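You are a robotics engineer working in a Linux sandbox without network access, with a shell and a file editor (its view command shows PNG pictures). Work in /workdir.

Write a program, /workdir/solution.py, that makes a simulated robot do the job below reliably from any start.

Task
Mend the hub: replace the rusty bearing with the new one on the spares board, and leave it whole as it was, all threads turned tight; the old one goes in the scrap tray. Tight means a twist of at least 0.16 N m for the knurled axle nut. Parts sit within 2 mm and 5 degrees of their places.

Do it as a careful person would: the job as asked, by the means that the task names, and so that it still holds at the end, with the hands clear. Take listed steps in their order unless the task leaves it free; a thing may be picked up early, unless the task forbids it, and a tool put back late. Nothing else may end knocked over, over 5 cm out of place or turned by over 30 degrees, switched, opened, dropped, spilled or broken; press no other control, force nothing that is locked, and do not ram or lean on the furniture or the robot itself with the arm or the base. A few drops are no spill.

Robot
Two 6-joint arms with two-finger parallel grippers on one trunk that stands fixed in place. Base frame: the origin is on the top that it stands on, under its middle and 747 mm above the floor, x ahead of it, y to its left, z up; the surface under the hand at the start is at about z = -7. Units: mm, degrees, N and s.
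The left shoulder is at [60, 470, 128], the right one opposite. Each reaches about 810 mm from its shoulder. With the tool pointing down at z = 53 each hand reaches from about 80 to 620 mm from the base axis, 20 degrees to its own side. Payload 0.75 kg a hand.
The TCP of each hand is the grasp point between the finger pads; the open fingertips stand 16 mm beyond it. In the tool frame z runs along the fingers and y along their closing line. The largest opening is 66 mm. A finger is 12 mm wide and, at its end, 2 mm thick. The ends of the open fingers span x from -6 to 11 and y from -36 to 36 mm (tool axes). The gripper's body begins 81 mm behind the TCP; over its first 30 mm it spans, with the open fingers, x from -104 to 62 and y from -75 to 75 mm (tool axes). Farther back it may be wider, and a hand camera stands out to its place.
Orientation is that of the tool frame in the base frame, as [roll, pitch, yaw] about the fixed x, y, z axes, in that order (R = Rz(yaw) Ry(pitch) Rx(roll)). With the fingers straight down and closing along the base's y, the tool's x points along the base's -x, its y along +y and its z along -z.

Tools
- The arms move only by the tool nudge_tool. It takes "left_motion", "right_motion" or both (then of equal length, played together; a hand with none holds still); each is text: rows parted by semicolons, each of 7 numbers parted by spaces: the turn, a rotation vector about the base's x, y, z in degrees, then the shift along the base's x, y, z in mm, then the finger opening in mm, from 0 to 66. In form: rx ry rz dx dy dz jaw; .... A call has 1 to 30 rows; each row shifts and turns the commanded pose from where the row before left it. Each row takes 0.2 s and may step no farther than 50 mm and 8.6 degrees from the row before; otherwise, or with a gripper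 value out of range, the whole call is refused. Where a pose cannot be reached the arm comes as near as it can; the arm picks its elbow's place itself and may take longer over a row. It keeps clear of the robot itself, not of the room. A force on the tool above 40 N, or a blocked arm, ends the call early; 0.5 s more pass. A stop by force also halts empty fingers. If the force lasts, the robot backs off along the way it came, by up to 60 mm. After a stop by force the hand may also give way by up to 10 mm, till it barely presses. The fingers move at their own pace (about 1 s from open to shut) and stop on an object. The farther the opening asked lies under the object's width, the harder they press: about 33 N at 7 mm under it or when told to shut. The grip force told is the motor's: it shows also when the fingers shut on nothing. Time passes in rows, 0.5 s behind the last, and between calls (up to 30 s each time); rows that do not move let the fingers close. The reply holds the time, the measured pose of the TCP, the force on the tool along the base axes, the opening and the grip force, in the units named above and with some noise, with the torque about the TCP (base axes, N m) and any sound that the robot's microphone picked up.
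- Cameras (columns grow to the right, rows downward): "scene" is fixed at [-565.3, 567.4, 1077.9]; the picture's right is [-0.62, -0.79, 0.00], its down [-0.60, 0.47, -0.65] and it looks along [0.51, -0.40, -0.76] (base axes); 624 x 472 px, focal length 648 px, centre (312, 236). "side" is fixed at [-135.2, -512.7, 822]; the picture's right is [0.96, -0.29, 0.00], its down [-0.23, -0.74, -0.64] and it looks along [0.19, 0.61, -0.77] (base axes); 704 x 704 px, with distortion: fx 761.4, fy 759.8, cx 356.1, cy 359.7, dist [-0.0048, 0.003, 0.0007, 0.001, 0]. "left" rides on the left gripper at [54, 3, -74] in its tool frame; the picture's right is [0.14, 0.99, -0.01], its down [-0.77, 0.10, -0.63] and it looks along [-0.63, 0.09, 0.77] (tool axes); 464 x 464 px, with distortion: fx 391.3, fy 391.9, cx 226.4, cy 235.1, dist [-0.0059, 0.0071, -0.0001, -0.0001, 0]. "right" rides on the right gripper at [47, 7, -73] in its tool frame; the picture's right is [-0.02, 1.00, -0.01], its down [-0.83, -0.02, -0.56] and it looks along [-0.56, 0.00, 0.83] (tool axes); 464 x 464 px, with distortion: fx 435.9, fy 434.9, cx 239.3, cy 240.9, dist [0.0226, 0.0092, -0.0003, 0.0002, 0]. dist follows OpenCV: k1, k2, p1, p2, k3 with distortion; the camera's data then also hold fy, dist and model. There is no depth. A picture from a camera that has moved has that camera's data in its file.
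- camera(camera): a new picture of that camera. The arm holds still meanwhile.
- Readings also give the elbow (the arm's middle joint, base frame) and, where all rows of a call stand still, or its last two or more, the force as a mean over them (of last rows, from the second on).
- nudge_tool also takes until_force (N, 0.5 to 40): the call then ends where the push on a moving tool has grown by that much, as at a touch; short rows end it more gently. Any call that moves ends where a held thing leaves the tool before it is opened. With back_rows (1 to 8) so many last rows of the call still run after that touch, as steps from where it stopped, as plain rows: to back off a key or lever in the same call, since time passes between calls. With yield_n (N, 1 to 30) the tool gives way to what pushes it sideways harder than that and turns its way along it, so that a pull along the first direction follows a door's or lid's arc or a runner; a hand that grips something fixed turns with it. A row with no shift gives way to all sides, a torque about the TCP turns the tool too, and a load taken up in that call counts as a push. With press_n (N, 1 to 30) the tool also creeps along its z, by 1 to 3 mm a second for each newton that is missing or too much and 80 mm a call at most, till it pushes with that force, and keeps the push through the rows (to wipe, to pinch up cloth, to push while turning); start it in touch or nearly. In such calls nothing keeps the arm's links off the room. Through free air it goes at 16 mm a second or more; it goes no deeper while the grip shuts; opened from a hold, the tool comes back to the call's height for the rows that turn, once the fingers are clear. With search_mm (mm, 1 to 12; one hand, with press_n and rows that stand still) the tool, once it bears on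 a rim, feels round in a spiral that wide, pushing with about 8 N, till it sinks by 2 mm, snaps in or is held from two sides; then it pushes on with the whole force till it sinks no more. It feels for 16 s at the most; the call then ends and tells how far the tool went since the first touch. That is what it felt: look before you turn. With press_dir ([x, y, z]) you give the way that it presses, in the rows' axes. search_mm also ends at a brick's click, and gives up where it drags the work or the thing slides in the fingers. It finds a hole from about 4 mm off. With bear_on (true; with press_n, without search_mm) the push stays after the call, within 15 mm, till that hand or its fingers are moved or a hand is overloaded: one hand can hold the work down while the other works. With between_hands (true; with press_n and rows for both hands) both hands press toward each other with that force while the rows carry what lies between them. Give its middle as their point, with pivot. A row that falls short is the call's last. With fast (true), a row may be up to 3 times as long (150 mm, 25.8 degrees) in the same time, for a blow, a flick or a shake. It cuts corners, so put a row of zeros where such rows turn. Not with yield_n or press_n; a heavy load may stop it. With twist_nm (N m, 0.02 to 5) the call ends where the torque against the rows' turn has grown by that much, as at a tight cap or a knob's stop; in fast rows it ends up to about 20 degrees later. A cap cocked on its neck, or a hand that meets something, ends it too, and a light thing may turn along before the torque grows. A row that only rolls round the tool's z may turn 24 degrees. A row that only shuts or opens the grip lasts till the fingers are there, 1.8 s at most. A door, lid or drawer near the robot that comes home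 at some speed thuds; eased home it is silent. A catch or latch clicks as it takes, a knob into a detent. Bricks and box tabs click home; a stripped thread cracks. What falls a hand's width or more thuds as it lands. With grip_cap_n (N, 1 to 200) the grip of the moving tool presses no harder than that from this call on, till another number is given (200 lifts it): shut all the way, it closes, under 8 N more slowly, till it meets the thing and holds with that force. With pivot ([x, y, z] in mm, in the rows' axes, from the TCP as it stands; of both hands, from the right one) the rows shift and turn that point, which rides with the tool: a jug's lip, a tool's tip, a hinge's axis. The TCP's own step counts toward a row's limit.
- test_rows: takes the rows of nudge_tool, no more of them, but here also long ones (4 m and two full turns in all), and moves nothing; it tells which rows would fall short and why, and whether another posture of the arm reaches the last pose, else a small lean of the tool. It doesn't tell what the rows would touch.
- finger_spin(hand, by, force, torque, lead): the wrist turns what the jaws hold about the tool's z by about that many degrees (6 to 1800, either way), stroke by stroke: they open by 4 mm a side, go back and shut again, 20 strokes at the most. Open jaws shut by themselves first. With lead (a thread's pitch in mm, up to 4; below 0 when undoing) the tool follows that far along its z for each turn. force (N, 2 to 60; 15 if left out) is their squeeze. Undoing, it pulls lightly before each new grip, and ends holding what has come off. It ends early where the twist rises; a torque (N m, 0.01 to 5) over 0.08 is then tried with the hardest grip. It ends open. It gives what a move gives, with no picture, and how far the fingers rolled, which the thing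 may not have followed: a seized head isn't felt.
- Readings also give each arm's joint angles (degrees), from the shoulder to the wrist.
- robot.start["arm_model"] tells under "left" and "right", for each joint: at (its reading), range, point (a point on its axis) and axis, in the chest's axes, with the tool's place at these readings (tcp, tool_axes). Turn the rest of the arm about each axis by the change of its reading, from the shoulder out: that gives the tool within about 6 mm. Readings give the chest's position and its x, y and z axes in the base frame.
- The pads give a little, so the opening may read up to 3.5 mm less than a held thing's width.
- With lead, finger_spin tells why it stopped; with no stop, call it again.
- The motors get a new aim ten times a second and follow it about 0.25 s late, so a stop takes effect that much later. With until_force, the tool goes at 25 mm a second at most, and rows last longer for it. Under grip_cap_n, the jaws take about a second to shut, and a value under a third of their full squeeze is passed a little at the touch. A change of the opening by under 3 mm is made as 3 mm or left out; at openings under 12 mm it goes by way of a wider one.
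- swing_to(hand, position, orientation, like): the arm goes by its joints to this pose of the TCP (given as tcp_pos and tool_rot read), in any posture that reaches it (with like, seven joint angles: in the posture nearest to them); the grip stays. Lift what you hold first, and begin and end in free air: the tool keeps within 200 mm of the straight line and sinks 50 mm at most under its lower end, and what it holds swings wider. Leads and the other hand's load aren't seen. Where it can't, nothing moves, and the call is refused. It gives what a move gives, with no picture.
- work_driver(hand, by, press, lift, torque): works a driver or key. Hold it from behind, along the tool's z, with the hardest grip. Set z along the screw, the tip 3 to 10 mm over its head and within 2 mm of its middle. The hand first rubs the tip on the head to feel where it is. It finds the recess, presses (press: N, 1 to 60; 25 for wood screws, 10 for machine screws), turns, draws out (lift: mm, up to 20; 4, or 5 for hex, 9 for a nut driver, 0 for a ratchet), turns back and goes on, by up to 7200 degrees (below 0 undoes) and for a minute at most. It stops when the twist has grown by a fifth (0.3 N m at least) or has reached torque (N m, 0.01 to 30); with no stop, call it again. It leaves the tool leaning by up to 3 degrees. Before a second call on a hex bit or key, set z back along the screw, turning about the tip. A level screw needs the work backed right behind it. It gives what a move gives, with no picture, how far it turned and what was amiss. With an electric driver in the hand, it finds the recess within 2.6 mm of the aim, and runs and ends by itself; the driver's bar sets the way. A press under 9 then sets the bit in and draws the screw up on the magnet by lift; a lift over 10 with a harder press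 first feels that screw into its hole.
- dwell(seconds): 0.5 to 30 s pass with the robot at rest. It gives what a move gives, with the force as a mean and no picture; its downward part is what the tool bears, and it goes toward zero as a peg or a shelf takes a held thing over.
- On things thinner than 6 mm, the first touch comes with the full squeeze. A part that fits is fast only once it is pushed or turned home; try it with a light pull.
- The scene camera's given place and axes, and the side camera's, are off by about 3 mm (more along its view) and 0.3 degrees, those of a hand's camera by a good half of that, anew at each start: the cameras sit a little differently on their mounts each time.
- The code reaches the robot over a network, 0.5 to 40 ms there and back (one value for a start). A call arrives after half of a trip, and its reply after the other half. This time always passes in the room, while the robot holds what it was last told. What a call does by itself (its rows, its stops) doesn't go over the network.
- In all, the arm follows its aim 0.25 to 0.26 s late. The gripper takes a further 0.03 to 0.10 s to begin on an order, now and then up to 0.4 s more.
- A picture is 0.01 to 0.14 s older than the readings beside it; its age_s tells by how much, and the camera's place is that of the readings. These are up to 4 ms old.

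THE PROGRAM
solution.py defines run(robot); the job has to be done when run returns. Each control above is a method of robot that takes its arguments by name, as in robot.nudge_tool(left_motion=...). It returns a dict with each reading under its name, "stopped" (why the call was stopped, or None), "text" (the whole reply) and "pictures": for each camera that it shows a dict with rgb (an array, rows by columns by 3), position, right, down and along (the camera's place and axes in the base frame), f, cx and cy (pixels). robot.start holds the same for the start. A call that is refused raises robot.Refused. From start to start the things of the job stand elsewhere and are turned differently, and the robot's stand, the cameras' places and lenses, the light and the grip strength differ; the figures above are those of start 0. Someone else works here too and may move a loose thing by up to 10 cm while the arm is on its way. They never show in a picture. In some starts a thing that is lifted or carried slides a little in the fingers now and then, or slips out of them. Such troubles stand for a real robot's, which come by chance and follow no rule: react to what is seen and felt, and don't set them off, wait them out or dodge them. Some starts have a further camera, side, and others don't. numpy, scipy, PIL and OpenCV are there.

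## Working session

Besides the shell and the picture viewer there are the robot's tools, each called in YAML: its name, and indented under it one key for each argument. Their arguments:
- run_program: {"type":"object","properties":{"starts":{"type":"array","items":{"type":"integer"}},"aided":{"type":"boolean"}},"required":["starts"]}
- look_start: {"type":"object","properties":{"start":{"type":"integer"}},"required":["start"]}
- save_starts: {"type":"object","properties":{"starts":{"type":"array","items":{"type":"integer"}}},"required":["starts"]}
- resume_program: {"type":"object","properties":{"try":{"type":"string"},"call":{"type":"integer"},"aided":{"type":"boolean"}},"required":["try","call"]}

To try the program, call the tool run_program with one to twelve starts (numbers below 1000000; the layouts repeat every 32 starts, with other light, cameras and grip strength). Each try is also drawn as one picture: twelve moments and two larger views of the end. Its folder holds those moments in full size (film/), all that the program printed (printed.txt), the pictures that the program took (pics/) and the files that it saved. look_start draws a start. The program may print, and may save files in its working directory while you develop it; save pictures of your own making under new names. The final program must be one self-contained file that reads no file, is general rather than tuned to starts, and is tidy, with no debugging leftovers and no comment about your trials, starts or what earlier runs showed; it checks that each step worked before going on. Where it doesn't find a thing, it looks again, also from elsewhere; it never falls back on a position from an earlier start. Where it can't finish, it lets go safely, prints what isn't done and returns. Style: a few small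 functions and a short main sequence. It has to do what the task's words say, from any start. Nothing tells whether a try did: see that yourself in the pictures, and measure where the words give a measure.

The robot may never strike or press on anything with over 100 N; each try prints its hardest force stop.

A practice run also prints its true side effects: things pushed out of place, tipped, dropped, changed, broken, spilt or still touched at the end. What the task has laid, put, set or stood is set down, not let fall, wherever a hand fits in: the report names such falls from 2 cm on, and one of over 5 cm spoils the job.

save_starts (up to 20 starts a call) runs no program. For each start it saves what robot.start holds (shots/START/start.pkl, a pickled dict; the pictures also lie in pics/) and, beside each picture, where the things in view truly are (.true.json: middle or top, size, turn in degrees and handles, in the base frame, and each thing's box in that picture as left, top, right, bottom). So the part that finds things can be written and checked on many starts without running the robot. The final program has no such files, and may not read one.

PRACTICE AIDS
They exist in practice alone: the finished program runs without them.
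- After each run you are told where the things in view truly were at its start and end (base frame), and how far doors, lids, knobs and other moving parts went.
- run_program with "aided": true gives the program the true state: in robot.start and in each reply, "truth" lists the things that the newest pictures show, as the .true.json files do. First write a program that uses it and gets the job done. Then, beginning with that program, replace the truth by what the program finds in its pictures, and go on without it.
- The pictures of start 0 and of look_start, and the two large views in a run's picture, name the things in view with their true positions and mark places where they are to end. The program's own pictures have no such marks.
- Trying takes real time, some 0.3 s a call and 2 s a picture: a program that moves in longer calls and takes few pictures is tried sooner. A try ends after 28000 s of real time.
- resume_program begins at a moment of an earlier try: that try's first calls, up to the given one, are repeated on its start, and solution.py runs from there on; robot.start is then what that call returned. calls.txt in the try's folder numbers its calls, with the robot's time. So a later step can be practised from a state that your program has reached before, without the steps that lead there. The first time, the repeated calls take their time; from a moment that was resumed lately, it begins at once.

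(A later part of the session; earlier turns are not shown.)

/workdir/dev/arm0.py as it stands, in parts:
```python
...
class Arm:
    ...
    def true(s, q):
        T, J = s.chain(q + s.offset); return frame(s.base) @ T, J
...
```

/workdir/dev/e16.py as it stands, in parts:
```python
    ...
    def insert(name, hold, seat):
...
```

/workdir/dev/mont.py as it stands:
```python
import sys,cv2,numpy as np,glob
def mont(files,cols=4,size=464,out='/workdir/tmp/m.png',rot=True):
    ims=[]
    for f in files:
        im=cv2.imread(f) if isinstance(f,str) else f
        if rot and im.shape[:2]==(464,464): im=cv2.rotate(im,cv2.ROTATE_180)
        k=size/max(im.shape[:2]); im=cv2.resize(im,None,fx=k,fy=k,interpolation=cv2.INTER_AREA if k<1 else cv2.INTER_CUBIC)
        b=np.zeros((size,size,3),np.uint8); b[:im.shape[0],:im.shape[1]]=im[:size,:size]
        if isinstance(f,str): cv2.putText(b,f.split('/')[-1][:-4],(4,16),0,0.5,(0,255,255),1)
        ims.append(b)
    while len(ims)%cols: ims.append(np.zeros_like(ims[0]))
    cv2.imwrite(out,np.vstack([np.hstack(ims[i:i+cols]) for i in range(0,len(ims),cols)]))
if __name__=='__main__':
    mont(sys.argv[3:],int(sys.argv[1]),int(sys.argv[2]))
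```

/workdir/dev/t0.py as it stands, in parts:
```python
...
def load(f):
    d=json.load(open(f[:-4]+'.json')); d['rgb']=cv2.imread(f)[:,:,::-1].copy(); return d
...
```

```bash
cd /workdir && cat src/g_hub.py src/y_debug.py dev/m3.py dev/build.sh dev/ed.py dev/ov.py
```

```text
# ---------------------------------------------------------------- work on the axle

STROKE = 160                # the wrist turns the nut from this angle to its opposite


def lift_clear(bench, arm):
    """Draw the load up and off the axle."""
    rise = bench.on_axle(AXLE.height)[2] - (arm.pose @ arm.hold)[2, 3]
    level = frame(arm.pose[:3, 3], arm.target[:3, :3])
    if arm.creep(raised(level, rise + 6), stride=6, force=6) > 4:
        raise Trouble(f'the {arm.load.name} sticks on the axle')
    arm.move(raised(level, rise + 30))


def grip_on_axle(bench, part, leans=(0,)):
    """Grip the topmost part on the axle."""
    arm = bench.worker
    find_hub(bench)
    rest = frame(bench.on_axle(part.seat))
    pose = bench.posture(arm, grips(bench, arm, part, rest, leans), [AXLE], part.width + 18, AXLE.height - part.seat)
    over = (AXLE.height - part.seat - part.height) * bench.size
    bench.travel(arm, backed(arm, raised(pose, over), 45))
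    if not sees_hub(bench, arm.view()):
        raise Trouble('the hub is no longer where it was')
    moved = frame(bench.on_axle(part.seat) - rest[:3, 3])
    grasp(bench, arm, part, moved @ rest, moved @ pose, over)


def take_off(bench, part, leans=(0,)):
    grip_on_axle(bench, part, leans)
    lift_clear(bench, bench.worker)
    bench.stack.remove(part)


def over_axle(bench, part):
    """Bring a part over the axle's end, looking at both on the way; gives the tool pose at which they touch."""
    arm = bench.worker
    fetch(bench, part, arm)
    top = bench.on_axle(AXLE.height)
    rest = bench.posture(arm, carries(arm, bench.on_axle(part.seat)), [AXLE], part.width + 14, 100) @ arm.hold
    tool = frame(top, (rest @ inv(arm.hold))[:3, :3])
    asides = (backed(arm, tool, part.pinch * bench.size + 50, side * (10 + 2.2 * part.radius)) for side in (1, -1))
    bench.travel(arm, bench.posture(arm, asides, (), part.width, 0))
    if not sees_hub(bench, arm.view(), 10):
        raise Trouble('the hub is no longer where it was')
    rest[:3, 3] = bench.on_axle(AXLE.height)
    arm.move(raised(rest @ inv(arm.hold), 14), 12)
    check_load(bench, arm)
    return rest @ inv(arm.hold)


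def enter(bench, pose, caught):
    """Try the load on the axle's end, each time where it is then likeliest to fit, till it has caught."""
    arm, spots = bench.worker, lattice((3.5, 3.5, 0), 0.25)
    belief = np.exp(-norm(spots, axis=1) / 0.6)
    near = np.exp(-(norm(spots[:, None] - spots, axis=2) / 0.8) ** 2)
    for attempt in range(7):
        aim = frame(spots[(near @ belief).argmax()]) @ pose
        if attempt:
            arm.move(raised(aim, 10))
        left = arm.creep(raised(aim, -4))
        note(' enter', arm.load.name, attempt, 'left %.1f' % left, (inv(pose) @ arm.pose)[:2, 3])  #D
        tried = gap(arm.pose, pose)[:3] * [1, 1, 0]
        if caught(left):
            return
        belief *= 0.1 + ramp(norm(spots - tried, axis=1), 0.5, 1.3)
    raise Trouble(f'the {arm.load.name} does not go on the axle')


def put_on(bench, part):
    """Slide a part down the axle to its seat, and see that it sits there."""
    arm = bench.worker
    pose = over_axle(bench, part)
    enter(bench, pose, lambda left: left < 1)
    depth = min((AXLE.height - part.seat) * bench.size + 2, PALM + part.pinch)
    pose[:2, 3] = (pose[:2, 3] + arm.pose[:2, 3]) / 2
    left = arm.creep(raised(pose, -depth), stride=6, force=6)
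    note(' slid', part.name, 'left %.1f' % left, 'high %.1f' % ((arm.pose @ arm.hold)[2, 3] - part.seat * bench.size))  #D
    if left > 9:
        raise Trouble(f'the {part.name} sticks on the axle')
    let_go(arm, max(bench.on_axle(AXLE.height)[2] - arm.pose[2, 3], 0) + 25)
    bench.stack.append(part)
    high = height_on_axle(bench, find_hub(bench), part, 12)
    if high is None or high > 6:
        raise Trouble(f'the {part.name} is not on its seat')


def press_home(bench):
    """Press on the upper bearing with the fingertips till it is felt to be down on its seat."""
    arm = bench.worker
    find_hub(bench)
    place = bench.on_axle(UPPER_SEAT + BEARING.height) + [0, 0, TIP]
    pose = bench.posture(arm, (pointing(place, arm.heading(place) + swing) for swing in SWINGS), [AXLE])
    arm.jaw = 23 * bench.size
    arm.move(raised(pose, 36))
    arm.creep(raised(pose, 7), stride=10)
    high = arm.creep(raised(pose, -3)) - 3
    note(' before press', high)  #D
    arm.relax()
    for arm.pull in (-8, -16, -22, -28, -14, 0):
        arm.play([], rest=2)
        note('  press', arm.pull, arm.reply[arm.hand + '_force'], gap(arm.pose, pose)[:3])  #D
    arm.move(raised(pose, 10))
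    high = arm.creep(raised(pose, -3)) - 3
    note(' after press', high)  #D
    arm.move(raised(pose, 55))
    if high > 1.3:
        raise Trouble('the upper bearing does not go home')


def grip_nut(bench, angle):
    """Grip the nut with the wrist at an angle; gives its height above its seat."""
    arm = bench.worker
    arm.roll(angle, rise=8)
    view = arm.view()
    high = height_on_axle(bench, view, NUT, 14) if sees_hub(bench, view, 6, [NUT, replace(NUT, seat=147)]) else None
    if high is None:
        raise Trouble('the nut is not seen on the axle')
    rest = raised(frame(bench.on_axle(NUT.seat)), high)
    if arm.creep(frame(apply(rest, [0, 0, NUT.pinch]), arm.target[:3, :3]), stride=4) > 3:
        raise Trouble('the fingers do not get round the nut')
    arm.grip(NUT.width * bench.size - 10)
    if not holds(bench, arm, NUT):
        raise Trouble('the fingers missed the nut')
    arm.hold = inv(arm.pose) @ rest
    note(' nut %.1f' % high, bench.hub[:2], arm.hold[:3, 3], arm.width, arm.squeeze, truth('nut', 'stand'), level=2)  #D
    return high


def approach_nut(bench):
    arm = bench.worker
    find_hub(bench, [NUT])
    place = bench.on_axle(AXLE.height) + [0, 0, 22]
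    arm.jaw = NUT.width * bench.size + 20
    arm.move(pointing(place, arm.heading(place)))


def nut_is_free(bench):
    """Whether the gripped nut follows a light pull."""
    arm = bench.worker
    left = arm.creep(raised(frame(arm.pose[:3, 3], arm.target[:3, :3]), 4), force=3)
    note(' pull left %.1f' % left, level=2)  #D
    arm.relax()
    return left < 1.5


def unscrew(bench):
    """Turn the nut off the axle, stroke by stroke."""
    arm = bench.worker
    approach_nut(bench)
    for _ in range(12):
        high = grip_nut(bench, STROKE)
        if not (arm.roll(STROKE - 24, step=6) and arm.roll(-STROKE, rise=PITCH + 1)):
            raise Trouble('the nut does not turn')
        if high > (AXLE.height - NUT.seat - 2.5 * PITCH) * bench.size and nut_is_free(bench):
            arm.load = NUT
            return arm.move(raised(arm.target, 30))
        arm.grip(arm.width + 20)
    raise Trouble('the nut does not come off')


def tighten(bench):
    """Turn the gripped nut on in small steps; tells whether it then resists well beyond the twist asked."""
    arm = bench.worker
    for _ in range(25):
        if np.degrees(arm.goal[5]) > STROKE + 6 or not arm.roll(np.degrees(arm.goal[5]) + 2, step=1, rest=2):
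            break
        lag = np.degrees(arm.goal[5] + arm.trim[5] - arm.joints[5])
        note('  tighten %.0f lag %.2f' % (np.degrees(arm.goal[5]), lag), arm.twist, gap(arm.pose, arm.target)[:3], level=2)  #D
        if lag > 2:
            arm.roll(np.degrees(arm.joints[5]), step=1)
            return True
    return False


def start_nut(bench):
    """Set the nut on the axle's end and give it a first turn, so that it holds against a light pull."""
    arm = bench.worker

    def caught(_):
        angle = np.degrees(arm.goal[5])
        arm.roll(STROKE, rise=-1, step=16)
        if not nut_is_free(bench):
            return True
        arm.roll(angle, rise=4)
        return False

    enter(bench, over_axle(bench, NUT), caught)
    let_go(arm, 35)


def screw_down(bench):
    """Turn the nut down stroke by stroke till it is tight, and see that it is on its seat."""
    arm = bench.worker
    approach_nut(bench)
    for _ in range(12):
        high = grip_nut(bench, -STROKE)
        turned = arm.roll(STROKE, rise=-min(PITCH, high), step=22 if high > 2.5 * PITCH else 7, twist_nm=0.1)
        tight = not turned and tighten(bench)
        arm.grip(arm.width + 20)
        if tight:
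            break
    arm.move(raised(arm.target, 35))
    high = height_on_axle(bench, find_hub(bench, [NUT]), NUT, 14)
    note(' nut end', high)  #D
    if not tight or high is None or high > 1.8:
        raise Trouble('the nut is not tight on its seat')


import pickle, time, traceback  #D
np.set_printoptions(precision=2, suppress=True, linewidth=400)  #D
_files = {1: open('dbg.txt', 'w'), 2: open('all.txt', 'w')}; TRUTH = {}; STATE = dict(t=0, n=0, p=0, shown=[])  #D
def note(*a, level=1):  #D
    for k in range(level, 3): print('%d/%.0f' % (STATE['n'], STATE['t']), *a, file=_files[k], flush=True)  #D
def heard(arm, reply):  #D
    odd = [l for l in reply['text'].split('\n') if not l.startswith(('left_', 'right_', 'chest', 'time_s')) and 'joints allow' not in l and 'stops so far' not in l]  #D
    if odd: note('  !', arm.hand, odd, arm.pose[:3, 3], reply[arm.hand + '_force'])  #D
def truth(*names):  #D
    return [(t['name'][:7], *[round(v) for v in t['centre']], t['tilt']) for t in TRUTH.get('now', []) if 'tilt' in t and any(n in t['name'] for n in names)]  #D
def shown(view, part, pose, size, tag, **more):  #D
    score = match(view, part, pose, size)[0]  #D
    STATE['shown'].append(dict(n=view.lens['n'], cam=view.pose, clear=np.packbits(view.clear > 0), part=vars(part).copy(), pose=pose, size=size, tag=tag, score=score, truth=TRUTH.get('now'), **more))  #D
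    pickle.dump(STATE['shown'], open('shown.pkl', 'wb'))  #D
    note('  see', tag, part.name, pose[:3, 3], np.degrees(pose[:2, 2]).round(1), round(float(score), 2), *['%s %s' % (k, np.round(v, 2)) for k, v in more.items()], 'p%d' % view.lens['n'], level=2)  #D
class Spy:  #D
    def __init__(self, robot):  #D
        self._r, self.start, self.Refused = robot, robot.start, robot.Refused; TRUTH['now'] = robot.start.get('truth', [])  #D
    def __getattr__(self, name):  #D
        def call(**k):  #D
            o = getattr(self._r, name)(**k); STATE['n'] += 1; STATE['t'] = o.get('time_s', STATE['t'])  #D
            if 'truth' in o: TRUTH['now'] = o['truth']  #D
            for p in o.get('pictures', {}).values(): p['n'] = STATE['p']; STATE['p'] += 1  #D
            return o  #D
        return call  #D
def persist(bench, step, *details):
    note('STEP', step.__name__, *[getattr(d, 'name', '') for d in details], truth('stand', *[d.name[-5:] for d in details if hasattr(d, 'name')]))
    return step(bench, *details)
def survey(bench):
    for arm in bench.arms: arm.wake()
    views = bench.overview()
    for arm in bench.arms: bench.rest(arm)
    views += bench.overview()
    bench.hub = sightings(views, SHELL, SHELL.seat)[0]
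    bench.worker = bench.nearest(bench.hub); bench.helper = bench.other(bench.worker)
    for part in (TRAY, BEARING):
        for place in sightings(views, part, 4 * (part is BEARING))[:1]: bench.loose[part] = frame(place)
def mend(bench):
    persist(bench, survey)
    persist(bench, calibrate, bench.worker)
    note('size', bench.size, [np.array(t['size']) / [120, 90, 148] for t in TRUTH['now'] if t['name'] == 'axle stand'])
    persist(bench, calibrate, bench.helper)
    persist(bench, gauge_fingers)
    persist(bench, unscrew); persist(bench, park, NUT)
    persist(bench, take_off, CAP); persist(bench, park, CAP)
    view = find_hub(bench)
    sc = [colour_match(view, p, frame(bench.on_axle(UPPER_SEAT)), bench.size, np.zeros((1, 3)))[0] for p in (BEARING, RUSTY)]; note('colours', sc)
    if sc[0] > sc[1]:
        unit, rusty = SHELL.joined([BEARING]), replace(RUSTY, seat=LOWER_SEAT, pinch=6)
        bench.stack = [rusty, SPACER, unit]; above = [SPACER, unit]
    else:
        rusty, above = RUSTY, []; bench.stack = [SPACER, SHELL, rusty]
    for part in above[::-1]:
        persist(bench, take_off, part); persist(bench, park, part)
    persist(bench, take_off, rusty, (30, 25, 38) if above else (0,))
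    persist(bench, scrap, rusty)
    spare = replace(BEARING, name='new bearing', seat=rusty.seat); bench.loose[spare] = bench.loose.pop(BEARING)
    for part in [spare] + above: persist(bench, put_on, part)
    persist(bench, press_home)
    persist(bench, put_on, CAP)
    persist(bench, start_nut); persist(bench, screw_down)
    bench.rest(bench.worker)
def run(robot):
    bench = Bench(Spy(robot)); t0 = time.time()
    try: mend(bench)
    except Exception: note(traceback.format_exc()[-900:])
    bench.overview(); note('END', round(time.time() - t0), truth('stand', 'bear', 'shell', 'cap', 'nut', 'spacer'))
cd /workdir; if [ -n "$1" ]; then cat src/[a-d]_*.py $(ls src/[e-w]_*.py 2>/dev/null) src/y_debug.py $1 > solution.py; else cat src/*.py > solution.py; fi; python3 -m py_compile solution.py
import glob
def _f(f): return glob.glob('/workdir/src/%s_*.py'%f)[0] if len(f)==1 else f
def sub(f,a,b):
    f=_f(f); s=open(f).read(); assert s.count(a)==1,(f,a,s.count(a)); open(f,'w').write(s.replace(a,b,1))
def between(f,a,b,new):
    f=_f(f); s=open(f).read(); i=s.index(a); j=s.index(b,i) if b else len(s); open(f,'w').write(s[:i]+new+s[j:])
# usage: ov.py RUNGLOB filter-expr [cols size]
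__name__='x'; exec(open('/workdir/dev/t9.py').read())
ims=[]; full=os.environ.get('FULL')
for d in sorted(glob.glob('/workdir/runs/'+sys.argv[1])):
    for s in looks(d):
        if not eval(sys.argv[2],dict(s,name=s['part']['name'],np=np)): continue
        v=view_of(s); part=Part(**s['part']); pts,_=outline(v,part,s['pose'],s['size']); u=v.project(apply(s['pose'],pts))
        c=np.clip((u.min(0)+u.max(0))/2,0,463); h=min(232,max((u.max(0)-u.min(0)).max()*.62,40))
        if full: c,h=(232,232),232
        ims.append(draw(v,[u],max(1,int(300/h)),(*c,h),text='%s p%d %s %.2f'%(d.split('start')[1],s['n'],s['tag'],s['score'])))
print(len(ims)); mont(ims[:int(os.environ.get('N',36))],int(sys.argv[3]) if len(sys.argv)>3 else 5,int(sys.argv[4]) if len(sys.argv)>4 else 280,rot=False)
```

```bash
cd /workdir && ls runs | tail -8; for d in runs/029*; do echo == $d; ls $d | head -20; cat $d/dbg.txt | cut -c1-260; done; cat dev/t9.py dev/t0.py | head -80
```

```text
027_start0
027_start1
027_start34
027_start67
028_start0
028_start1
029_start0
029_start1
== runs/029_start0
all.txt
calls.txt
dbg.txt
film
film.png
pics
printed.txt
shown.pkl
solution.py
0/0 STEP survey [('axle st', 124, -10, 66, 0)]
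8/10 STEP calibrate  [('axle st', 124, -10, 66, 0)]
20/37 size 0.9909630939018752 [array([0.99, 0.99, 0.99])]
20/37 STEP calibrate  [('axle st', 124, -10, 66, 0)]
33/68 STEP gauge_fingers [('axle st', 124, -10, 66, 0)]
52/98  gauge 1.0469014454404402 47.0
53/101 STEP unscrew [('axle st', 124, -10, 66, 0)]
132/205 STEP park axle nut [('axle st', 118, -12, 66, 0), ('knurled', 117, -11, 178, 1)]
151/229  set axle nut [ 210.73 -112.26    2.71]
154/234 STEP take_off dust cap [('axle st', 118, -12, 66, 0), ('dust ca', 118, -12, 122, 0)]
180/262 STEP park dust cap [('axle st', 118, -12, 66, 0), ('dust ca', 117, -11, 171, 0)]
199/284  set dust cap [  27.75 -119.3    -0.  ]
204/291 colours [np.float32(0.7869053), np.float32(0.0)]
204/291 STEP take_off hub shell [('axle st', 118, -12, 66, 0), ('hub she', 118, -12, 78, 0)]
243/336 STEP park hub shell [('axle st', 118, -12, 66, 0), ('hub she', 118, -12, 196, 0)]
262/358  set hub shell [ 144.81 -170.91    1.2 ]
265/363 STEP take_off spacer tube [('axle st', 118, -12, 66, 0)]
303/407 STEP park spacer tube [('axle st', 118, -12, 66, 0), ('spacer ', 118, -11, 185, 0)]
303/407    travel right [-38.69 -91.48  94.92] [116.  27.  88. -28.  80. -67.] room -37 ends 18 22
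304/410   ! right ["right hand out of reach, approached as far as the arm can: row 12 (row 12: the arm would meet the robot's body; short by 9.0 mm and 5.0 degrees)"] [ 41.93 -36.24 151.68] [-0.5, 19.7, 2.9]
306/412   ! right ["right hand out of reach, approached as far as the arm can: row 1 (row 1: the arm would meet the robot's body; short by 6.0 mm and 1.0 degrees)"] [ 41.58 -35.54 151.17] [-1.5, 13.6, 0.8]
307/412   ! right ["right hand out of reach, approached as far as the arm can: row 1 (row 1: the arm would meet the robot's body; short by 10.0 mm and 4.0 degrees)"] [ 41.58 -35.54 151.17] [-0.9, 14.5, 0.3]
308/414   ! right ["right hand out of reach, approached as far as the arm can: row 3 (row 3: the arm would meet the robot's body; short by 3.0 mm and 0.0 degrees)"] [ 41.58 -35.54 151.17] [0.4, 13.5, 0.2]
311/418 Traceback (most recent call last):
  File "solution.py", line 1212, in run
    try: mend(bench)
         ~~~~^^^^^^^
  File "solution.py", line 1201, in mend
    persist(bench, take_off, part); persist(bench, park, part)
                                    ~~~~~~~^^^^^^^^^^^^^^^^^^^
  File "solution.py", line 1175, in persist
    return step(bench, *details)
  File "solution.py", line 920, in park
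    set_down(bench, bench.worker, free_spot(bench, bench.worker, bench.worker, (0,)))
    ~~~~~~~~^^^^^^^^^^^^^^^^^^^^^^^^^^^^^^^^^^^^^^^^^^^^^^^^^^^^^^^^^^^^^^^^^^^^^^^^^
  File "solution.py", line 877, in set_down
    raise Trouble(f'the {part.name} does not come to rest where it should')
<run_path>.Trouble: the spacer tube does not come to rest where it should

313/418 END 542 [('axle st', 118, -12, 66, 0), ('bearing', 26, -232, 6, 0), ('spacer ', 45, -31, 126, 13), ('hub she', 142, -166, 24, 0), ('bearing', 142, -166, 57, 0), ('dust ca', 25, -114, -1, 0), ('knurled', 209, -106, -2, 0), ('rusty b', 118, -12, 45, 0)]
== runs/029_start1
all.txt
calls.txt
dbg.txt
film
film.png
pics
printed.txt
shown.pkl
solution.py
0/0 STEP survey [('axle st', 188, 82, 68, 0)]
8/10 STEP calibrate  [('axle st', 188, 82, 68, 0)]
20/36 size 0.9604105619383373 [array([0.97, 0.97, 0.97])]
20/36 STEP calibrate  [('axle st', 188, 82, 68, 0)]
33/60 STEP gauge_fingers [('axle st', 188, 82, 68, 0)]
54/92  gauge -0.6718255999621903 44.9
55/94 STEP unscrew [('axle st', 188, 82, 68, 0)]
150/217 STEP park axle nut [('axle st', 188, 82, 68, 0), ('knurled', 188, 81, 177, 1)]
173/245  set axle nut [ 64.11 132.15  -2.05]
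176/249 STEP take_off dust cap [('axle st', 188, 82, 68, 0), ('dust ca', 188, 82, 122, 0)]
202/277 STEP park dust cap [('axle st', 188, 82, 68, 0), ('dust ca', 187, 83, 172, 0)]
224/301  set dust cap [324.38 175.42  -1.11]
229/309 colours [np.float32(0.0), np.float32(0.09101516)]
229/309 STEP take_off rusty bearing  [('axle st', 188, 82, 68, 0), ('bearing', 67, -260, 9, 0), ('rusty b', 188, 82, 111, 0)]
259/341 STEP scrap rusty bearing [('axle st', 188, 82, 68, 0), ('bearing', 67, -260, 9, 0), ('rusty b', 187, 83, 169, 0)]
306/427    travel left [-80.84 281.72 197.56] [-138.   -5.  102.   13.   91. -125.] room -16 ends 32 35
307/429   ! left ['left hand out of reach, approached as far as the arm can: row 9 (row 9: joint 5 at its end (1 is at the shoulder); short by 6.0 mm and 0.0 degrees)'] [173.82 477.65 340.3 ] [-3.1, -1.7, -8.9]
308/430   ! left ['left hand out of reach, approached as far as the arm can: row 1 (row 1: joint 5 at its end (1 is at the shoulder); short by 13.0 mm and 2.0 degrees)'] [165.7  477.52 338.43] [3.1, 2.3, 5.9]
310/431   ! left ['left hand out of reach, approached as far as the arm can: row 1 (row 1: joint 5 at its end (1 is at the shoulder); short by 7.0 mm and 1.0 degrees)'] [165.6  476.87 338.21] [2.6, 2.1, 4.5]
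348/512   ! left ['stopped in row 5 (left hand): the force on the tool passed its limit at 65 N (the readings are from after the stop); the commanded pose is now the measured one'] [ 21.1   50.91 197.99] [3.2, 3.0, 3.2]
348/512 Traceback (most recent call last):
  File "solution.py", line 1212, in run
    try: mend(bench)
         ~~~~^^^^^^^
  File "solution.py", line 1203, in mend
    persist(bench, scrap, rusty)
    ~~~~~~~^^^^^^^^^^^^^^^^^^^^^
  File "solution.py", line 1175, in persist
    return step(bench, *details)
  File "solution.py", line 933, in scrap
    place = find_tray(bench, arm)
  File "solution.py", line 710, in find_tray
    view = look(bench, arm, place, 215, swing)
  File "solution.py", line 612, in look
    bench.travel(arm, pose)
    ~~~~~~~~~~~~^^^^^^^^^^^
  File "solution.py", line 585, in travel
    raise Trouble(f'the {arm.hand} arm was stopped on its way')
<run_path>.Trouble: the left arm was stopped on its way

350/512 END 708 [('axle st', 188, 82, 68, 0), ('bearing', 188, 82, 48, 0), ('spacer ', 188, 82, 79, 0), ('hub she', 21, 27, 168, 42), ('bearing', 67, -260, 9, 0), ('dust ca', 322, 173, 3, 0), ('knurled', 62, 134, 2, 0), ('rusty b', 20, 49, 193, 42)]
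exec(open('/workdir/dev/t0.py').read())
def looks(d):
    fs=[f for f in sorted(glob.glob(d+'/pics/*.png'),key=lambda f:int(os.path.basename(f).split('_')[0])) if '/000_' not in f]
    if not os.path.exists(d+'/shown.pkl'): return
    for s in pickle.load(open(d+'/shown.pkl','rb')):
        s['file']=fs[s['n']]; yield s
def view_of(s):
    v=View(load(s['file']),s['cam']); v.clear=np.unpackbits(s['clear'])[:v.clear.size].reshape(v.clear.shape).astype(np.float32); return v
if __name__=='__main__':
  for d in sorted(glob.glob('runs/025*')):
    for hand in ('left','right'):
        H=[];B=[]
        for s in looks(d):
            if hand not in s['file']: continue
            v=view_of(s); p=circle(26,57,40); eye=apply(inv(s['pose']),v.pose[:3,3]); p=p[p[:,:2]@eye[:2]>0]
            u=v.project(apply(s['pose'],p*s['size']))[None]; ok=v.sample(v.clear,u)[0]>.9
            H.append(np.array([v.sample(h,u)[0][ok] for h in v.hues]).T); B.append([np.median(h[v.clear>0]) for h in v.hues])
        H=np.vstack(H); print(d[9:],hand,np.percentile(H,[10,50,90],axis=0).T.ravel(),np.percentile(H[:,1]/H[:,0],[10,50]),np.median(B,0))
import sys,json,glob,pickle,time,os
sys.path.insert(0,'/workdir/dev')
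for f in sorted(glob.glob('/workdir/src/[ab]_*.py')): exec(compile(open(f).read(),f,'exec'))
from mont import mont
np.set_printoptions(precision=2,suppress=True,linewidth=200)
def load(f):
    d=json.load(open(f[:-4]+'.json')); d['rgb']=cv2.imread(f)[:,:,::-1].copy(); return d
def draw(v,pts,scale=2,box=None,rot=True,mask=True,text=''):
    im=v.rgb[:,:,::-1].astype(np.uint8).copy()
    if mask: im[cv2.Canny((v.clear*255).astype(np.uint8),50,100)>0]=(255,255,0)
    im=cv2.resize(im,None,fx=scale,fy=scale,interpolation=cv2.INTER_CUBIC)
    for u,c in zip(pts,[(0,255,0),(0,255,255),(255,0,255)]):
        for x,y in u: cv2.circle(im,(int(round((x+.5)*scale-.5)),int(round((y+.5)*scale-.5))),1+(scale>2),c,-1)
    if box is not None:
        cx,cy,h=[int(a*scale) for a in box]; im=cv2.copyMakeBorder(im,h,h,h,h,0)[max(cy,0):max(cy,0)+2*h,max(cx,0):max(cx,0)+2*h]
    im=cv2.rotate(im,cv2.ROTATE_180) if rot else im.copy()
    cv2.putText(im,text,(4,int(im.shape[0]/22)),0,im.shape[0]/800,(0,255,255),2)
    return im
```

View /workdir/start0/pics/000_scene.png

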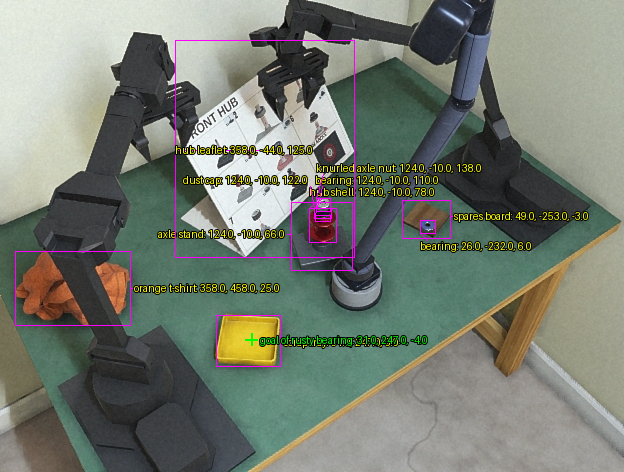

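View /workdir/start0/pics/000_side.png

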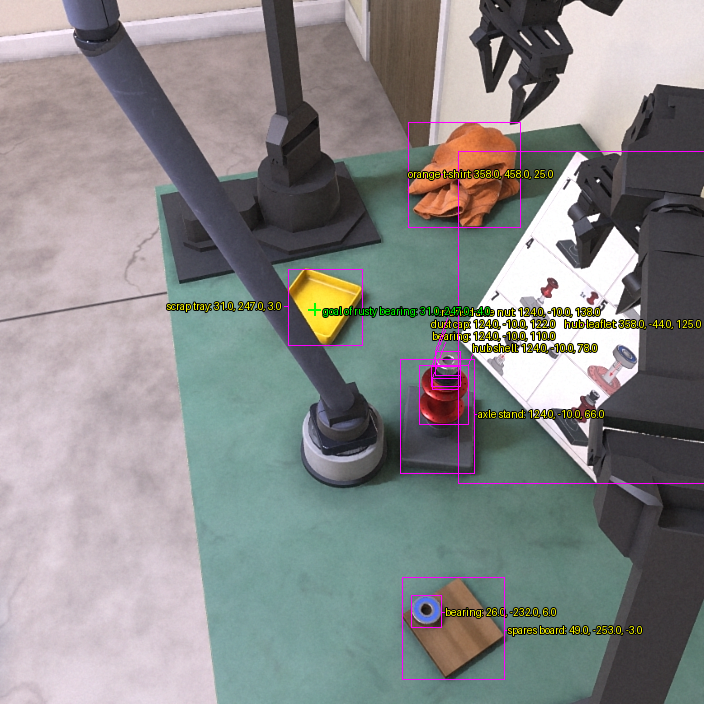

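```bash
cd /workdir && ls shots | wc -l; ls shots/0 shots/0/pics; python3 - <<'E'
import json,glob,numpy as np
for s in range(32):
    T={}
    for f in glob.glob('shots/%d/pics/*.true.json'%s):
        d=json.load(open(f))
        for t in (d if isinstance(d,list) else d.get('things',[])): T.setdefault(t['name'],t)
    if s==0: print(T['hub leaflet'])
    g=lambda n:(np.round(T[n].get('centre',T[n].get('top'))).astype(int).tolist(),T[n].get('yaw',T[n].get('turn'))) if n in T else None
    print(s,len(glob.glob('shots/%d/pics/*side.png'%s)),'L',g('hub leaflet'),np.round(T['hub leaflet']['size']).astype(int).tolist(),'H',g('axle stand'),'T',g('scrap tray')[0][:2],'B',g('spares board')[0][:2],[(n,g(n)[0],np.round(T[n]['size']).astype(int).tolist()) for n in T if not any(k in n for k in ('hub','axle','tray','board','bearing','cap','spacer'))])
E
```

```text
32
shots/0:
pics
start.pkl

shots/0/pics:
000_left.json
000_left.png
000_left.true.json
000_right.json
000_right.png
000_right.true.json
000_scene.json
000_scene.png
000_scene.true.json
000_side.json
000_side.png
000_side.true.json
{'name': 'hub leaflet', 'centre': [358.0, -44.0, 125.0], 'size': [420.0, 193.0, 265.0], 'yaw': -74.0, 'tilt': 0, 'foot_top_z': [-7.0, 258.0], 'box': [458, 151, 720, 483]}Traceback (most recent call last):
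  File "<stdin>", line 9, in <module>
KeyError: 'size'
```

```bash
cd /workdir && cat dev/mont.py; python3 - <<'E'
import sys; sys.path.insert(0,'dev')
from mont import mont
import cv2,glob
mont([cv2.imread(glob.glob('shots/%d/pics/*scene.png'%s)[0]) for s in (1,2,3,5,6,8,10,12,17,25,27,30)],4,480,rot=False)
E
```

```text
import sys,cv2,numpy as np,glob
def mont(files,cols=4,size=464,out='/workdir/tmp/m.png',rot=True):
    ims=[]
    for f in files:
        im=cv2.imread(f) if isinstance(f,str) else f
        if rot and im.shape[:2]==(464,464): im=cv2.rotate(im,cv2.ROTATE_180)
        k=size/max(im.shape[:2]); im=cv2.resize(im,None,fx=k,fy=k,interpolation=cv2.INTER_AREA if k<1 else cv2.INTER_CUBIC)
        b=np.zeros((size,size,3),np.uint8); b[:im.shape[0],:im.shape[1]]=im[:size,:size]
        if isinstance(f,str): cv2.putText(b,f.split('/')[-1][:-4],(4,16),0,0.5,(0,255,255),1)
        ims.append(b)
    while len(ims)%cols: ims.append(np.zeros_like(ims[0]))
    cv2.imwrite(out,np.vstack([np.hstack(ims[i:i+cols]) for i in range(0,len(ims),cols)]))
if __name__=='__main__':
    mont(sys.argv[3:],int(sys.argv[1]),int(sys.argv[2]))
```

View /workdir/tmp/m.png

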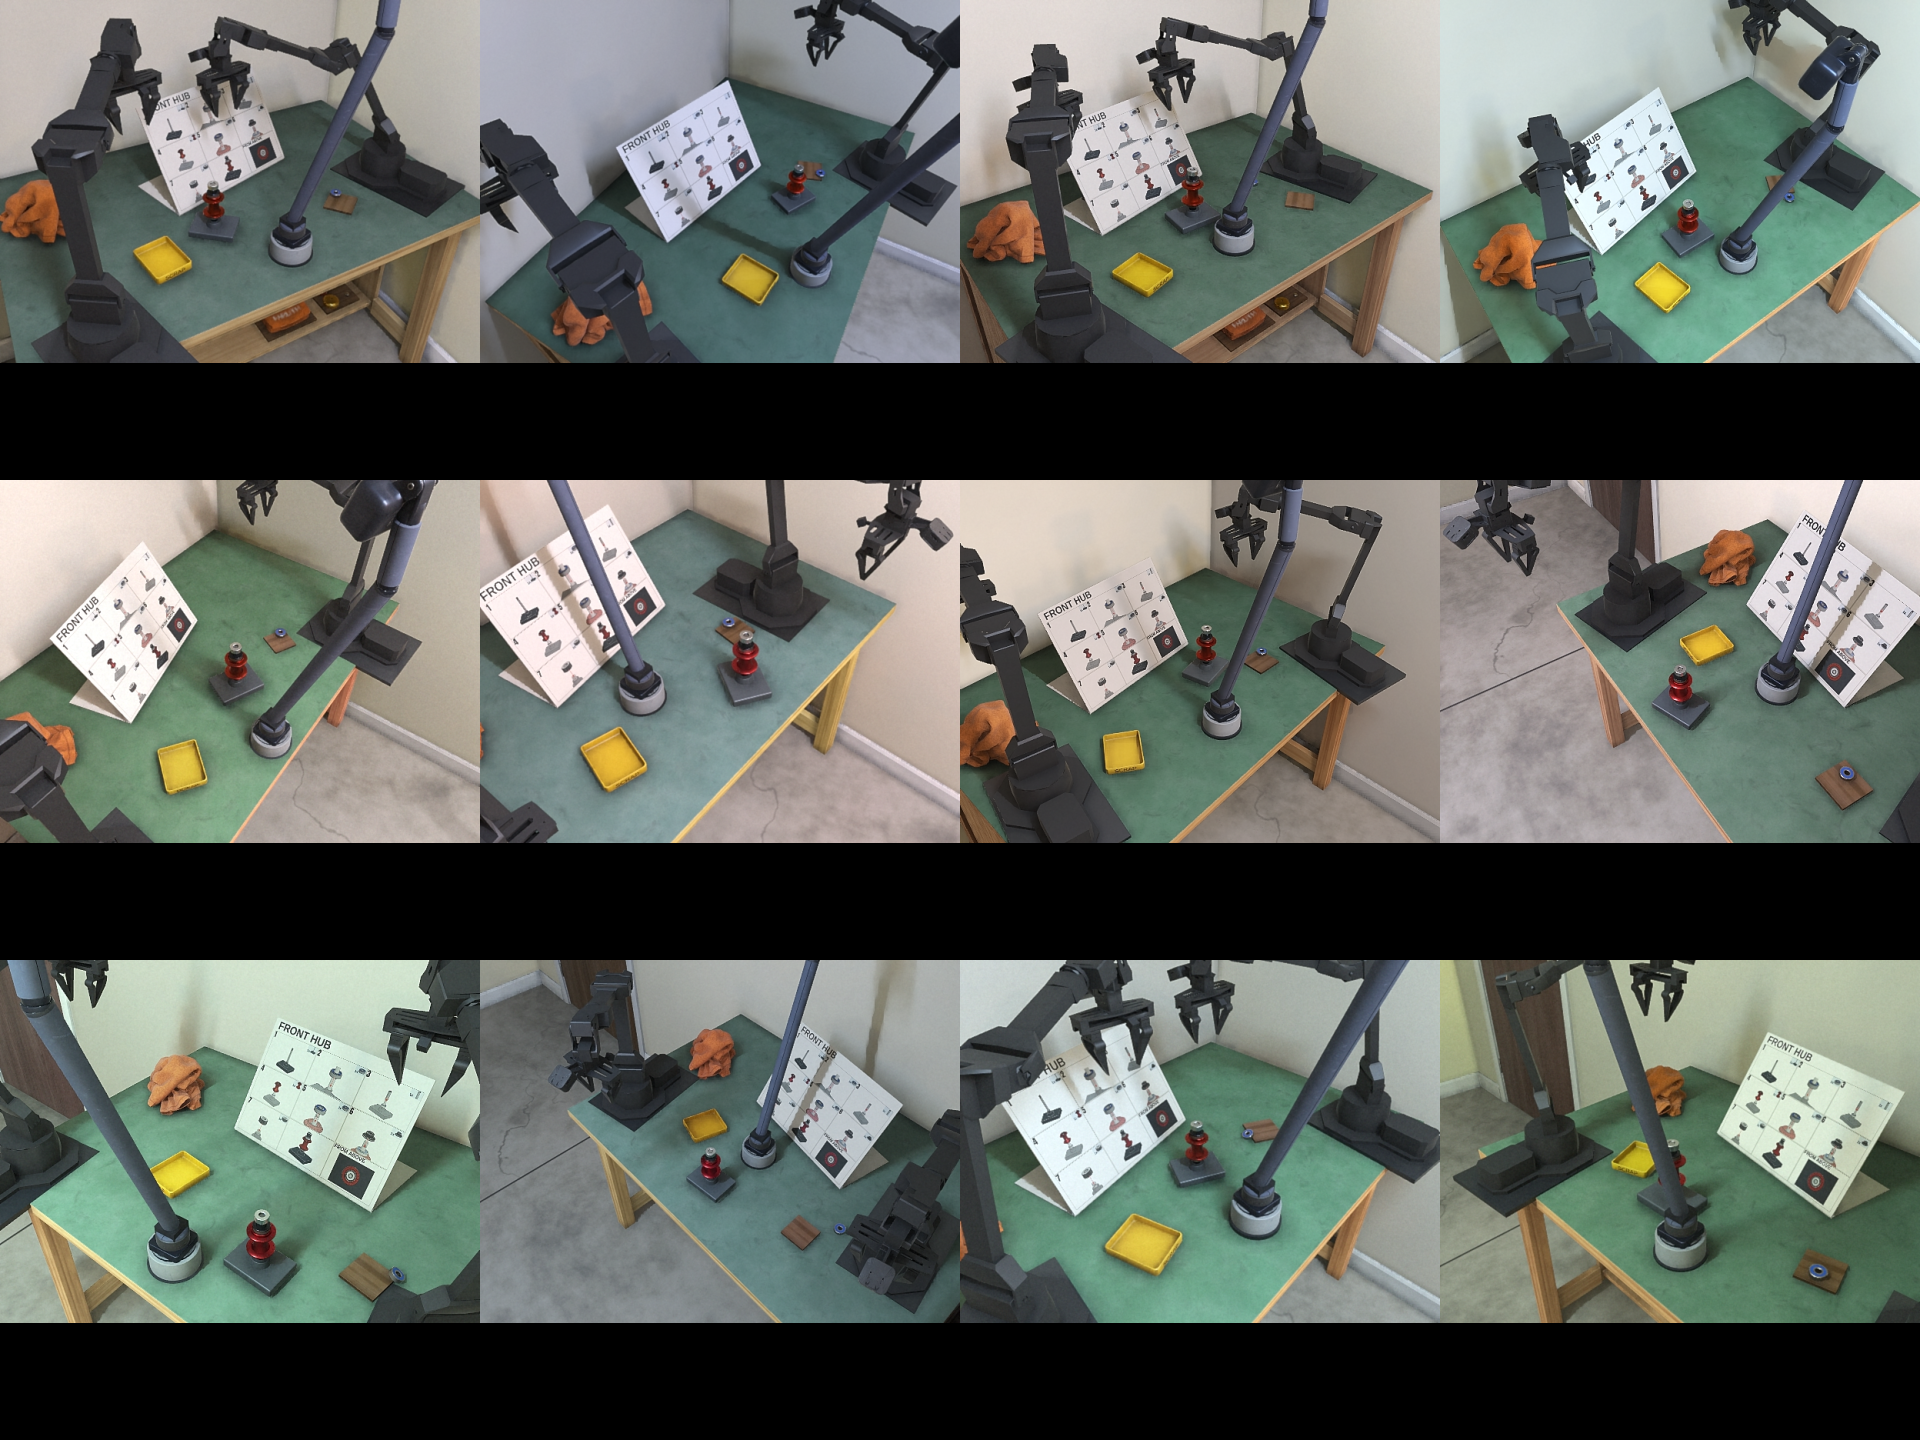

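```bash
cd /workdir && cat > dev/truth.py <<'E'
import json,glob,numpy as np
def truth_of(s):
    T={}
    for f in sorted(glob.glob('/workdir/shots/%d/pics/*.true.json'%s)):
        d=json.load(open(f))
        for t in (d if isinstance(d,list) else d.get('things',[])):
            if 'size' in t:
                n=t['name']
                if n=='bearing' and t['centre'][2]<35: n='spare'
                T.setdefault(n,t)
    return T
if __name__=='__main__':
  for s in range(32):
    T=truth_of(s)
    g=lambda n:(np.round(T[n]['centre']).astype(int).tolist()[:2]+[int(T[n].get('yaw',0))]) if n in T else None
    print(s,len(glob.glob('shots/%d/pics/*side.png'%s)),'L',g('hub leaflet'),np.round(T['hub leaflet']['size']).astype(int).tolist(),'H',g('axle stand'),'T',g('scrap tray'),'B',g('spare'),[(n[-5:],g(n),np.round(T[n]['size']).astype(int).tolist()) for n in T if not any(k in n for k in ('hub','axle','tray','spare','bearing','cap','spacer'))])
E
python3 dev/truth.py | tr -d ','
```

```text
Traceback (most recent call last):
  File "/workdir/dev/truth.py", line 16, in <module>
    print(s,len(glob.glob('shots/%d/pics/*side.png'%s)),'L',g('hub leaflet'),np.round(T['hub leaflet']['size']).astype(int).tolist(),'H',g('axle stand'),'T',g('scrap tray'),'B',g('spare'),[(n[-5:],g(n),np.round(T[n]['size']).astype(int).tolist()) for n in T if not any(k in n for k in ('hub','axle','tray','spare','bearing','cap','spacer'))])
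                                                                                                                                                             ~^^^^^^^^^^^^^^
  File "/workdir/dev/truth.py", line 15, in <lambda>
    g=lambda n:(np.round(T[n]['centre']).astype(int).tolist()[:2]+[int(T[n].get('yaw',0))]) if n in T else None
                         ~~~~^^^^^^^^^^
KeyError: 'centre'
```

```bash
cd /workdir && sed -i "s/if 'size' in t:/if 'size' in t and 'centre' in t:/" dev/truth.py && python3 dev/truth.py | tr -d ','
```

```text
0 1 L [358 -44 -74] [420 193 265] H [124 -10 -114] T [31 247 -42] B [26 -232 -92] []
1 1 L [397 -95 -89] [420 193 265] H [188 82 -145] T [180 251 -96] B [67 -260 52] []Traceback (most recent call last):
  File "/workdir/dev/truth.py", line 16, in <module>
    print(s,len(glob.glob('shots/%d/pics/*side.png'%s)),'L',g('hub leaflet'),np.round(T['hub leaflet']['size']).astype(int).tolist(),'H',g('axle stand'),'T',g('scrap tray'),'B',g('spare'),[(n[-5:],g(n),np.round(T[n]['size']).astype(int).tolist()) for n in T if not any(k in n for k in ('hub','axle','tray','spare','bearing','cap','spacer'))])
                                                                                      ~^^^^^^^^^^^^^^^
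KeyError: 'hub leaflet'
```

```bash
cd /workdir && python3 -c "
import json
for t in json.load(open('shots/2/pics/000_scene.true.json')): print(t)" | cut -c1-250; grep -l leaflet shots/*/pics/*scene.true.json | wc -l
```

```text
time_s
things
24
```

```bash
cd /workdir && python3 -c "
import json
for t in json.load(open('shots/2/pics/000_scene.true.json'))['things']: print(t)" | cut -c1-200; python3 - <<'E'
import sys; sys.path.insert(0,'dev')
from truth import *
for s in range(32):
    T=truth_of(s)
    g=lambda n:' '.join(map(str,np.round(T[n]['centre']).astype(int).tolist()[:2]+[int(T[n].get('yaw',0))])) if n in T else None
    print(s,len(glob.glob('shots/%d/pics/*side.png'%s)),'L',g('hub leaflet'),*(np.round(T['hub leaflet']['size']).astype(int).tolist() if 'hub leaflet' in T else []),'H',g('axle stand'),'T',g('scrap tray'),'B',g('spare'))
E
```

```text
{'name': 'axle stand', 'centre': [181.0, -166.0, 67.0], 'size': [111.0, 84.0, 138.0], 'yaw': -102.0, 'tilt': 0, 'foot_top_z': [-2.0, 136.0], 'box': [378, 216, 437, 280]}
{'name': 'bearing', 'centre': [181.0, -310.0, 11.0], 'size': [30.0, 29.0, 9.0], 'yaw': 158.0, 'tilt': 0, 'foot_top_z': [6.0, 16.0], 'box': [436, 220, 449, 231]}
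{'name': 'hub shell', 'centre': [181.0, -166.0, 78.0], 'size': [52.0, 52.0, 59.0], 'yaw': -102.0, 'tilt': 0, 'foot_top_z': [48.0, 108.0], 'box': [398, 222, 425, 252]}
{'name': 'bearing', 'centre': [181.0, -166.0, 109.0], 'size': [30.0, 29.0, 9.0], 'yaw': -102.0, 'tilt': 0, 'foot_top_z': [104.0, 114.0]}
{'name': 'dust cap', 'centre': [181.0, -166.0, 120.0], 'size': [32.0, 32.0, 12.0], 'yaw': -102.0, 'tilt': 0, 'foot_top_z': [113.0, 126.0], 'box': [406, 221, 421, 230]}
{'name': 'knurled axle nut', 'centre': [181.0, -166.0, 132.0], 'size': [25.0, 24.0, 11.0], 'yaw': -102.0, 'tilt': 0, 'foot_top_z': [126.0, 137.0], 'box': [408, 214, 421, 225]}
{'name': 'scrap tray', 'top': [88.0, 135.0, 2.0], 'size': [89.0, 105.0], 'yaw': 100.0}
{'name': 'orange t-shirt', 'centre': [295.0, 445.0, 30.0], 'corners': [[197.0, 367.0, 11.0], [304.0, 333.0, 4.0], [370.0, 540.0, 2.0], [270.0, 545.0, 9.0]], 'top_z': 107.0, 'own_corners': [[259.0, 523
{'name': 'spares board', 'centre': [217.0, -305.0, 2.0], 'size': [79.0, 79.0, 8.0], 'yaw': -55.0, 'tilt': 0, 'foot_top_z': [-2.0, 6.0], 'box': [413, 209, 445, 236]}
0 1 L 358 -44 -74 420 193 265 H 124 -10 -114 T 31 247 -42 B 26 -232 -92
1 1 L 397 -95 -89 420 193 265 H 188 82 -145 T 180 251 -96 B 67 -260 52
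2 1 L None H 181 -166 -102 T None B 181 -310 158
3 1 L 381 -22 -91 420 193 265 H 148 -17 -107 T 90 241 -89 B 126 -285 -73
4 1 L 419 -3 -77 420 193 265 H 128 -162 -11 T None B 147 -337 35
5 1 L 389 37 -88 420 193 265 H 147 40 -103 T 88 210 -91 B 12 -276 -176
6 1 L None H 178 -79 -111 T None B 199 -321 72
7 1 L 349 53 -101 420 193 265 H 118 0 -81 T 34 216 -100 B 81 -286 -135
8 1 L None H 159 177 146 T None B 9 315 94
9 1 L None H 167 61 -94 T None B 40 -294 20
10 1 L 389 93 -74 420 193 265 H 208 -99 -67 T None B 174 -292 74
11 1 L 448 -78 -77 420 193 265 H 178 -152 -94 T None B 204 -359 -133
12 1 L None H 205 -134 95 T None B 103 250 -104
13 1 L 494 27 -93 420 193 265 H 132 46 -53 T 144 214 -86 B 209 -228 -138
14 1 L 461 -107 -96 420 193 265 H 121 -66 -119 T 266 227 -109 B 202 -278 144
15 1 L 479 -57 -103 420 193 265 H 158 18 -106 T 219 226 -143 B 180 -187 -122
16 1 L 395 -13 -101 420 193 265 H 156 -104 -67 T 179 205 -99 B 98 -252 99
17 1 L 463 -97 -104 420 193 265 H 69 -148 -99 T None B 181 -376 -157
18 1 L 425 -151 -96 420 193 265 H 142 -26 -19 T 176 177 -105 B 90 -344 -6
19 1 L None H 150 -143 -24 T None B 259 -283 98
20 1 L 421 -71 -103 420 193 265 H 166 -60 -156 T 174 237 -110 B 118 -245 7
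21 1 L 430 -155 -107 420 193 265 H 200 -38 -98 T 199 150 -84 B 183 -331 -74
22 1 L 407 96 -73 420 193 265 H 139 -29 -69 T None B 108 -203 -136
23 1 L 430 -61 -88 420 193 265 H 180 53 -103 T 124 203 -96 B 81 -230 -107
24 1 L None H 68 -141 -122 T 135 258 -128 B 223 -225 -33
25 1 L None H 171 -46 86 T 14 -199 64 B 76 322 116
26 1 L 461 39 -94 420 193 265 H 236 90 -40 T 162 250 -72 B 206 -296 21
27 1 L 401 117 -71 420 193 265 H 191 0 -109 T 86 216 -67 B 213 -192 22
28 1 L 423 163 -70 420 193 265 H 144 60 -91 T 128 282 -75 B 186 -235 -98
29 1 L 418 -131 -118 420 193 265 H 171 -84 -17 T None B 117 -301 144
30 1 L 441 -19 -109 420 193 265 H 104 110 -94 T 179 278 -77 B 110 -240 -99
31 1 L 394 74 -59 420 193 265 H 169 -123 -82 T None B 237 -378 -111
```

```bash
cd /workdir && grep -n "hand\|tray\|grasp" runs/029_start1/all.txt | cut -c1-330 | head -30; python3 dev/ov.py '029*' 'tag=="hand"' 5 380
```

```text
100:153/225   see hand axle nut [ 63.7  125.76  42.8 ] [-1.5 19.2] 0.58 scores [0.49 0.43 0.52 0.32 0.52 0.26] slid [ -5.57  -0.19   4.07  -1.43 -19.74   0.21] free [ 1.79 -0.6  -2.54  1.15 -1.4   0.  ] p24
110:191/266  grasp dust cap 18.3 30.1 [0.74 1.56 8.03]
111:192/266   see hand dust cap [189.67  84.85 119.16] [-0.3 -0. ] 0.56 scores [0.56 0.52 0.38 0.45 0.34 0.41] slid [-0.05 -1.15  0.04 -0.26 -0.23 -0.  ] free [ 0.06 -1.01 -0.89 -1.   -1.51 -0.  ] p27
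115:204/281   see hand dust cap [323.32 172.47  48.58] [-0.1  0.3] 0.8 scores [0.8  0.74 0.55 0.57 0.51 0.57] slid [-0.37  0.08  0.52 -0.01  0.04 -0.  ] free [-0.6   0.12  1.04 -0.24 -0.33  0.  ] p28
128:246/327  grasp rusty bearing 29.3 27.5 [0.37 0.44 7.52]
129:247/327   see hand rusty bearing [190.34  84.48 109.11] [-0.4  0. ] 0.49 scores [0.49 0.42 0.42 0.34 0.42 0.22] slid [-0.49  0.09  0.44 -0.33 -0.18  0.  ] free [-1.11  0.2   1.17 -0.81 -1.53  0.  ] p32
133:261/346   tray [165. 255.   0.] 22.360679774997898
135:263/347   tray [146.48 239.17   0.  ] 15.231546211727817
137:265/350   tray [132.68 230.52   0.  ] 8.0
139:267/352   tray [165. 255.   0.] 22.360679774997898
141:269/353   tray [146.27 239.27   0.  ] 14.422205101855956
143:271/356   tray [131.7  229.39   0.  ] 8.48528137423857
146:276/365   tray [165. 255.   0.] 22.0
148:278/367   tray [145.31 239.12   0.  ] 14.422205101855956
150:280/369   tray [131.31 228.75   0.  ] 7.211102550927978
152:282/376   tray [215. 250.   0.] 13.416407864998739
154:284/379   tray [135.85 277.61   0.  ] 18.0
156:287/387   tray [160.33 283.61   0.  ] 28.071337695236398
158:289/390   tray [190. 205.   0.] 30.463092423455635
160:291/395   tray [209.59 269.     0.  ] 4.47213595499958
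162:294/402   tray [140. 260.   0.] 18.0
164:296/404   tray [137.03 230.97   0.  ] 8.94427190999916
166:298/408   tray [270. 260.   0.] 24.08318915758459
168:300/410   tray [217.24 225.52   0.  ] 25.298221281347036
170:302/414   tray [214.36 271.93   0.  ] 14.142135623730951
172:304/420   tray [140. 130.   0.] 0.0
174:306/427   tray [140. 390.   0.] 0.0
176:307/429   ! left ['left hand out of reach, approached as far as the arm can: row 9 (row 9: joint 5 at its end (1 is at the shoulder); short by 6.0 mm and 0.0 degrees)'] [173.82 477.65 340.3 ] [-3.1, -1.7, -8.9]
177:308/430   ! left ['left hand out of reach, approached as far as the arm can: row 1 (row 1: joint 5 at its end (1 is at the shoulder); short by 13.0 mm and 2.0 degrees)'] [165.7  477.52 338.43] [3.1, 2.3, 5.9]
178:309/430   tray [ 10. 260.   0.] 18.439088914585774
11
```

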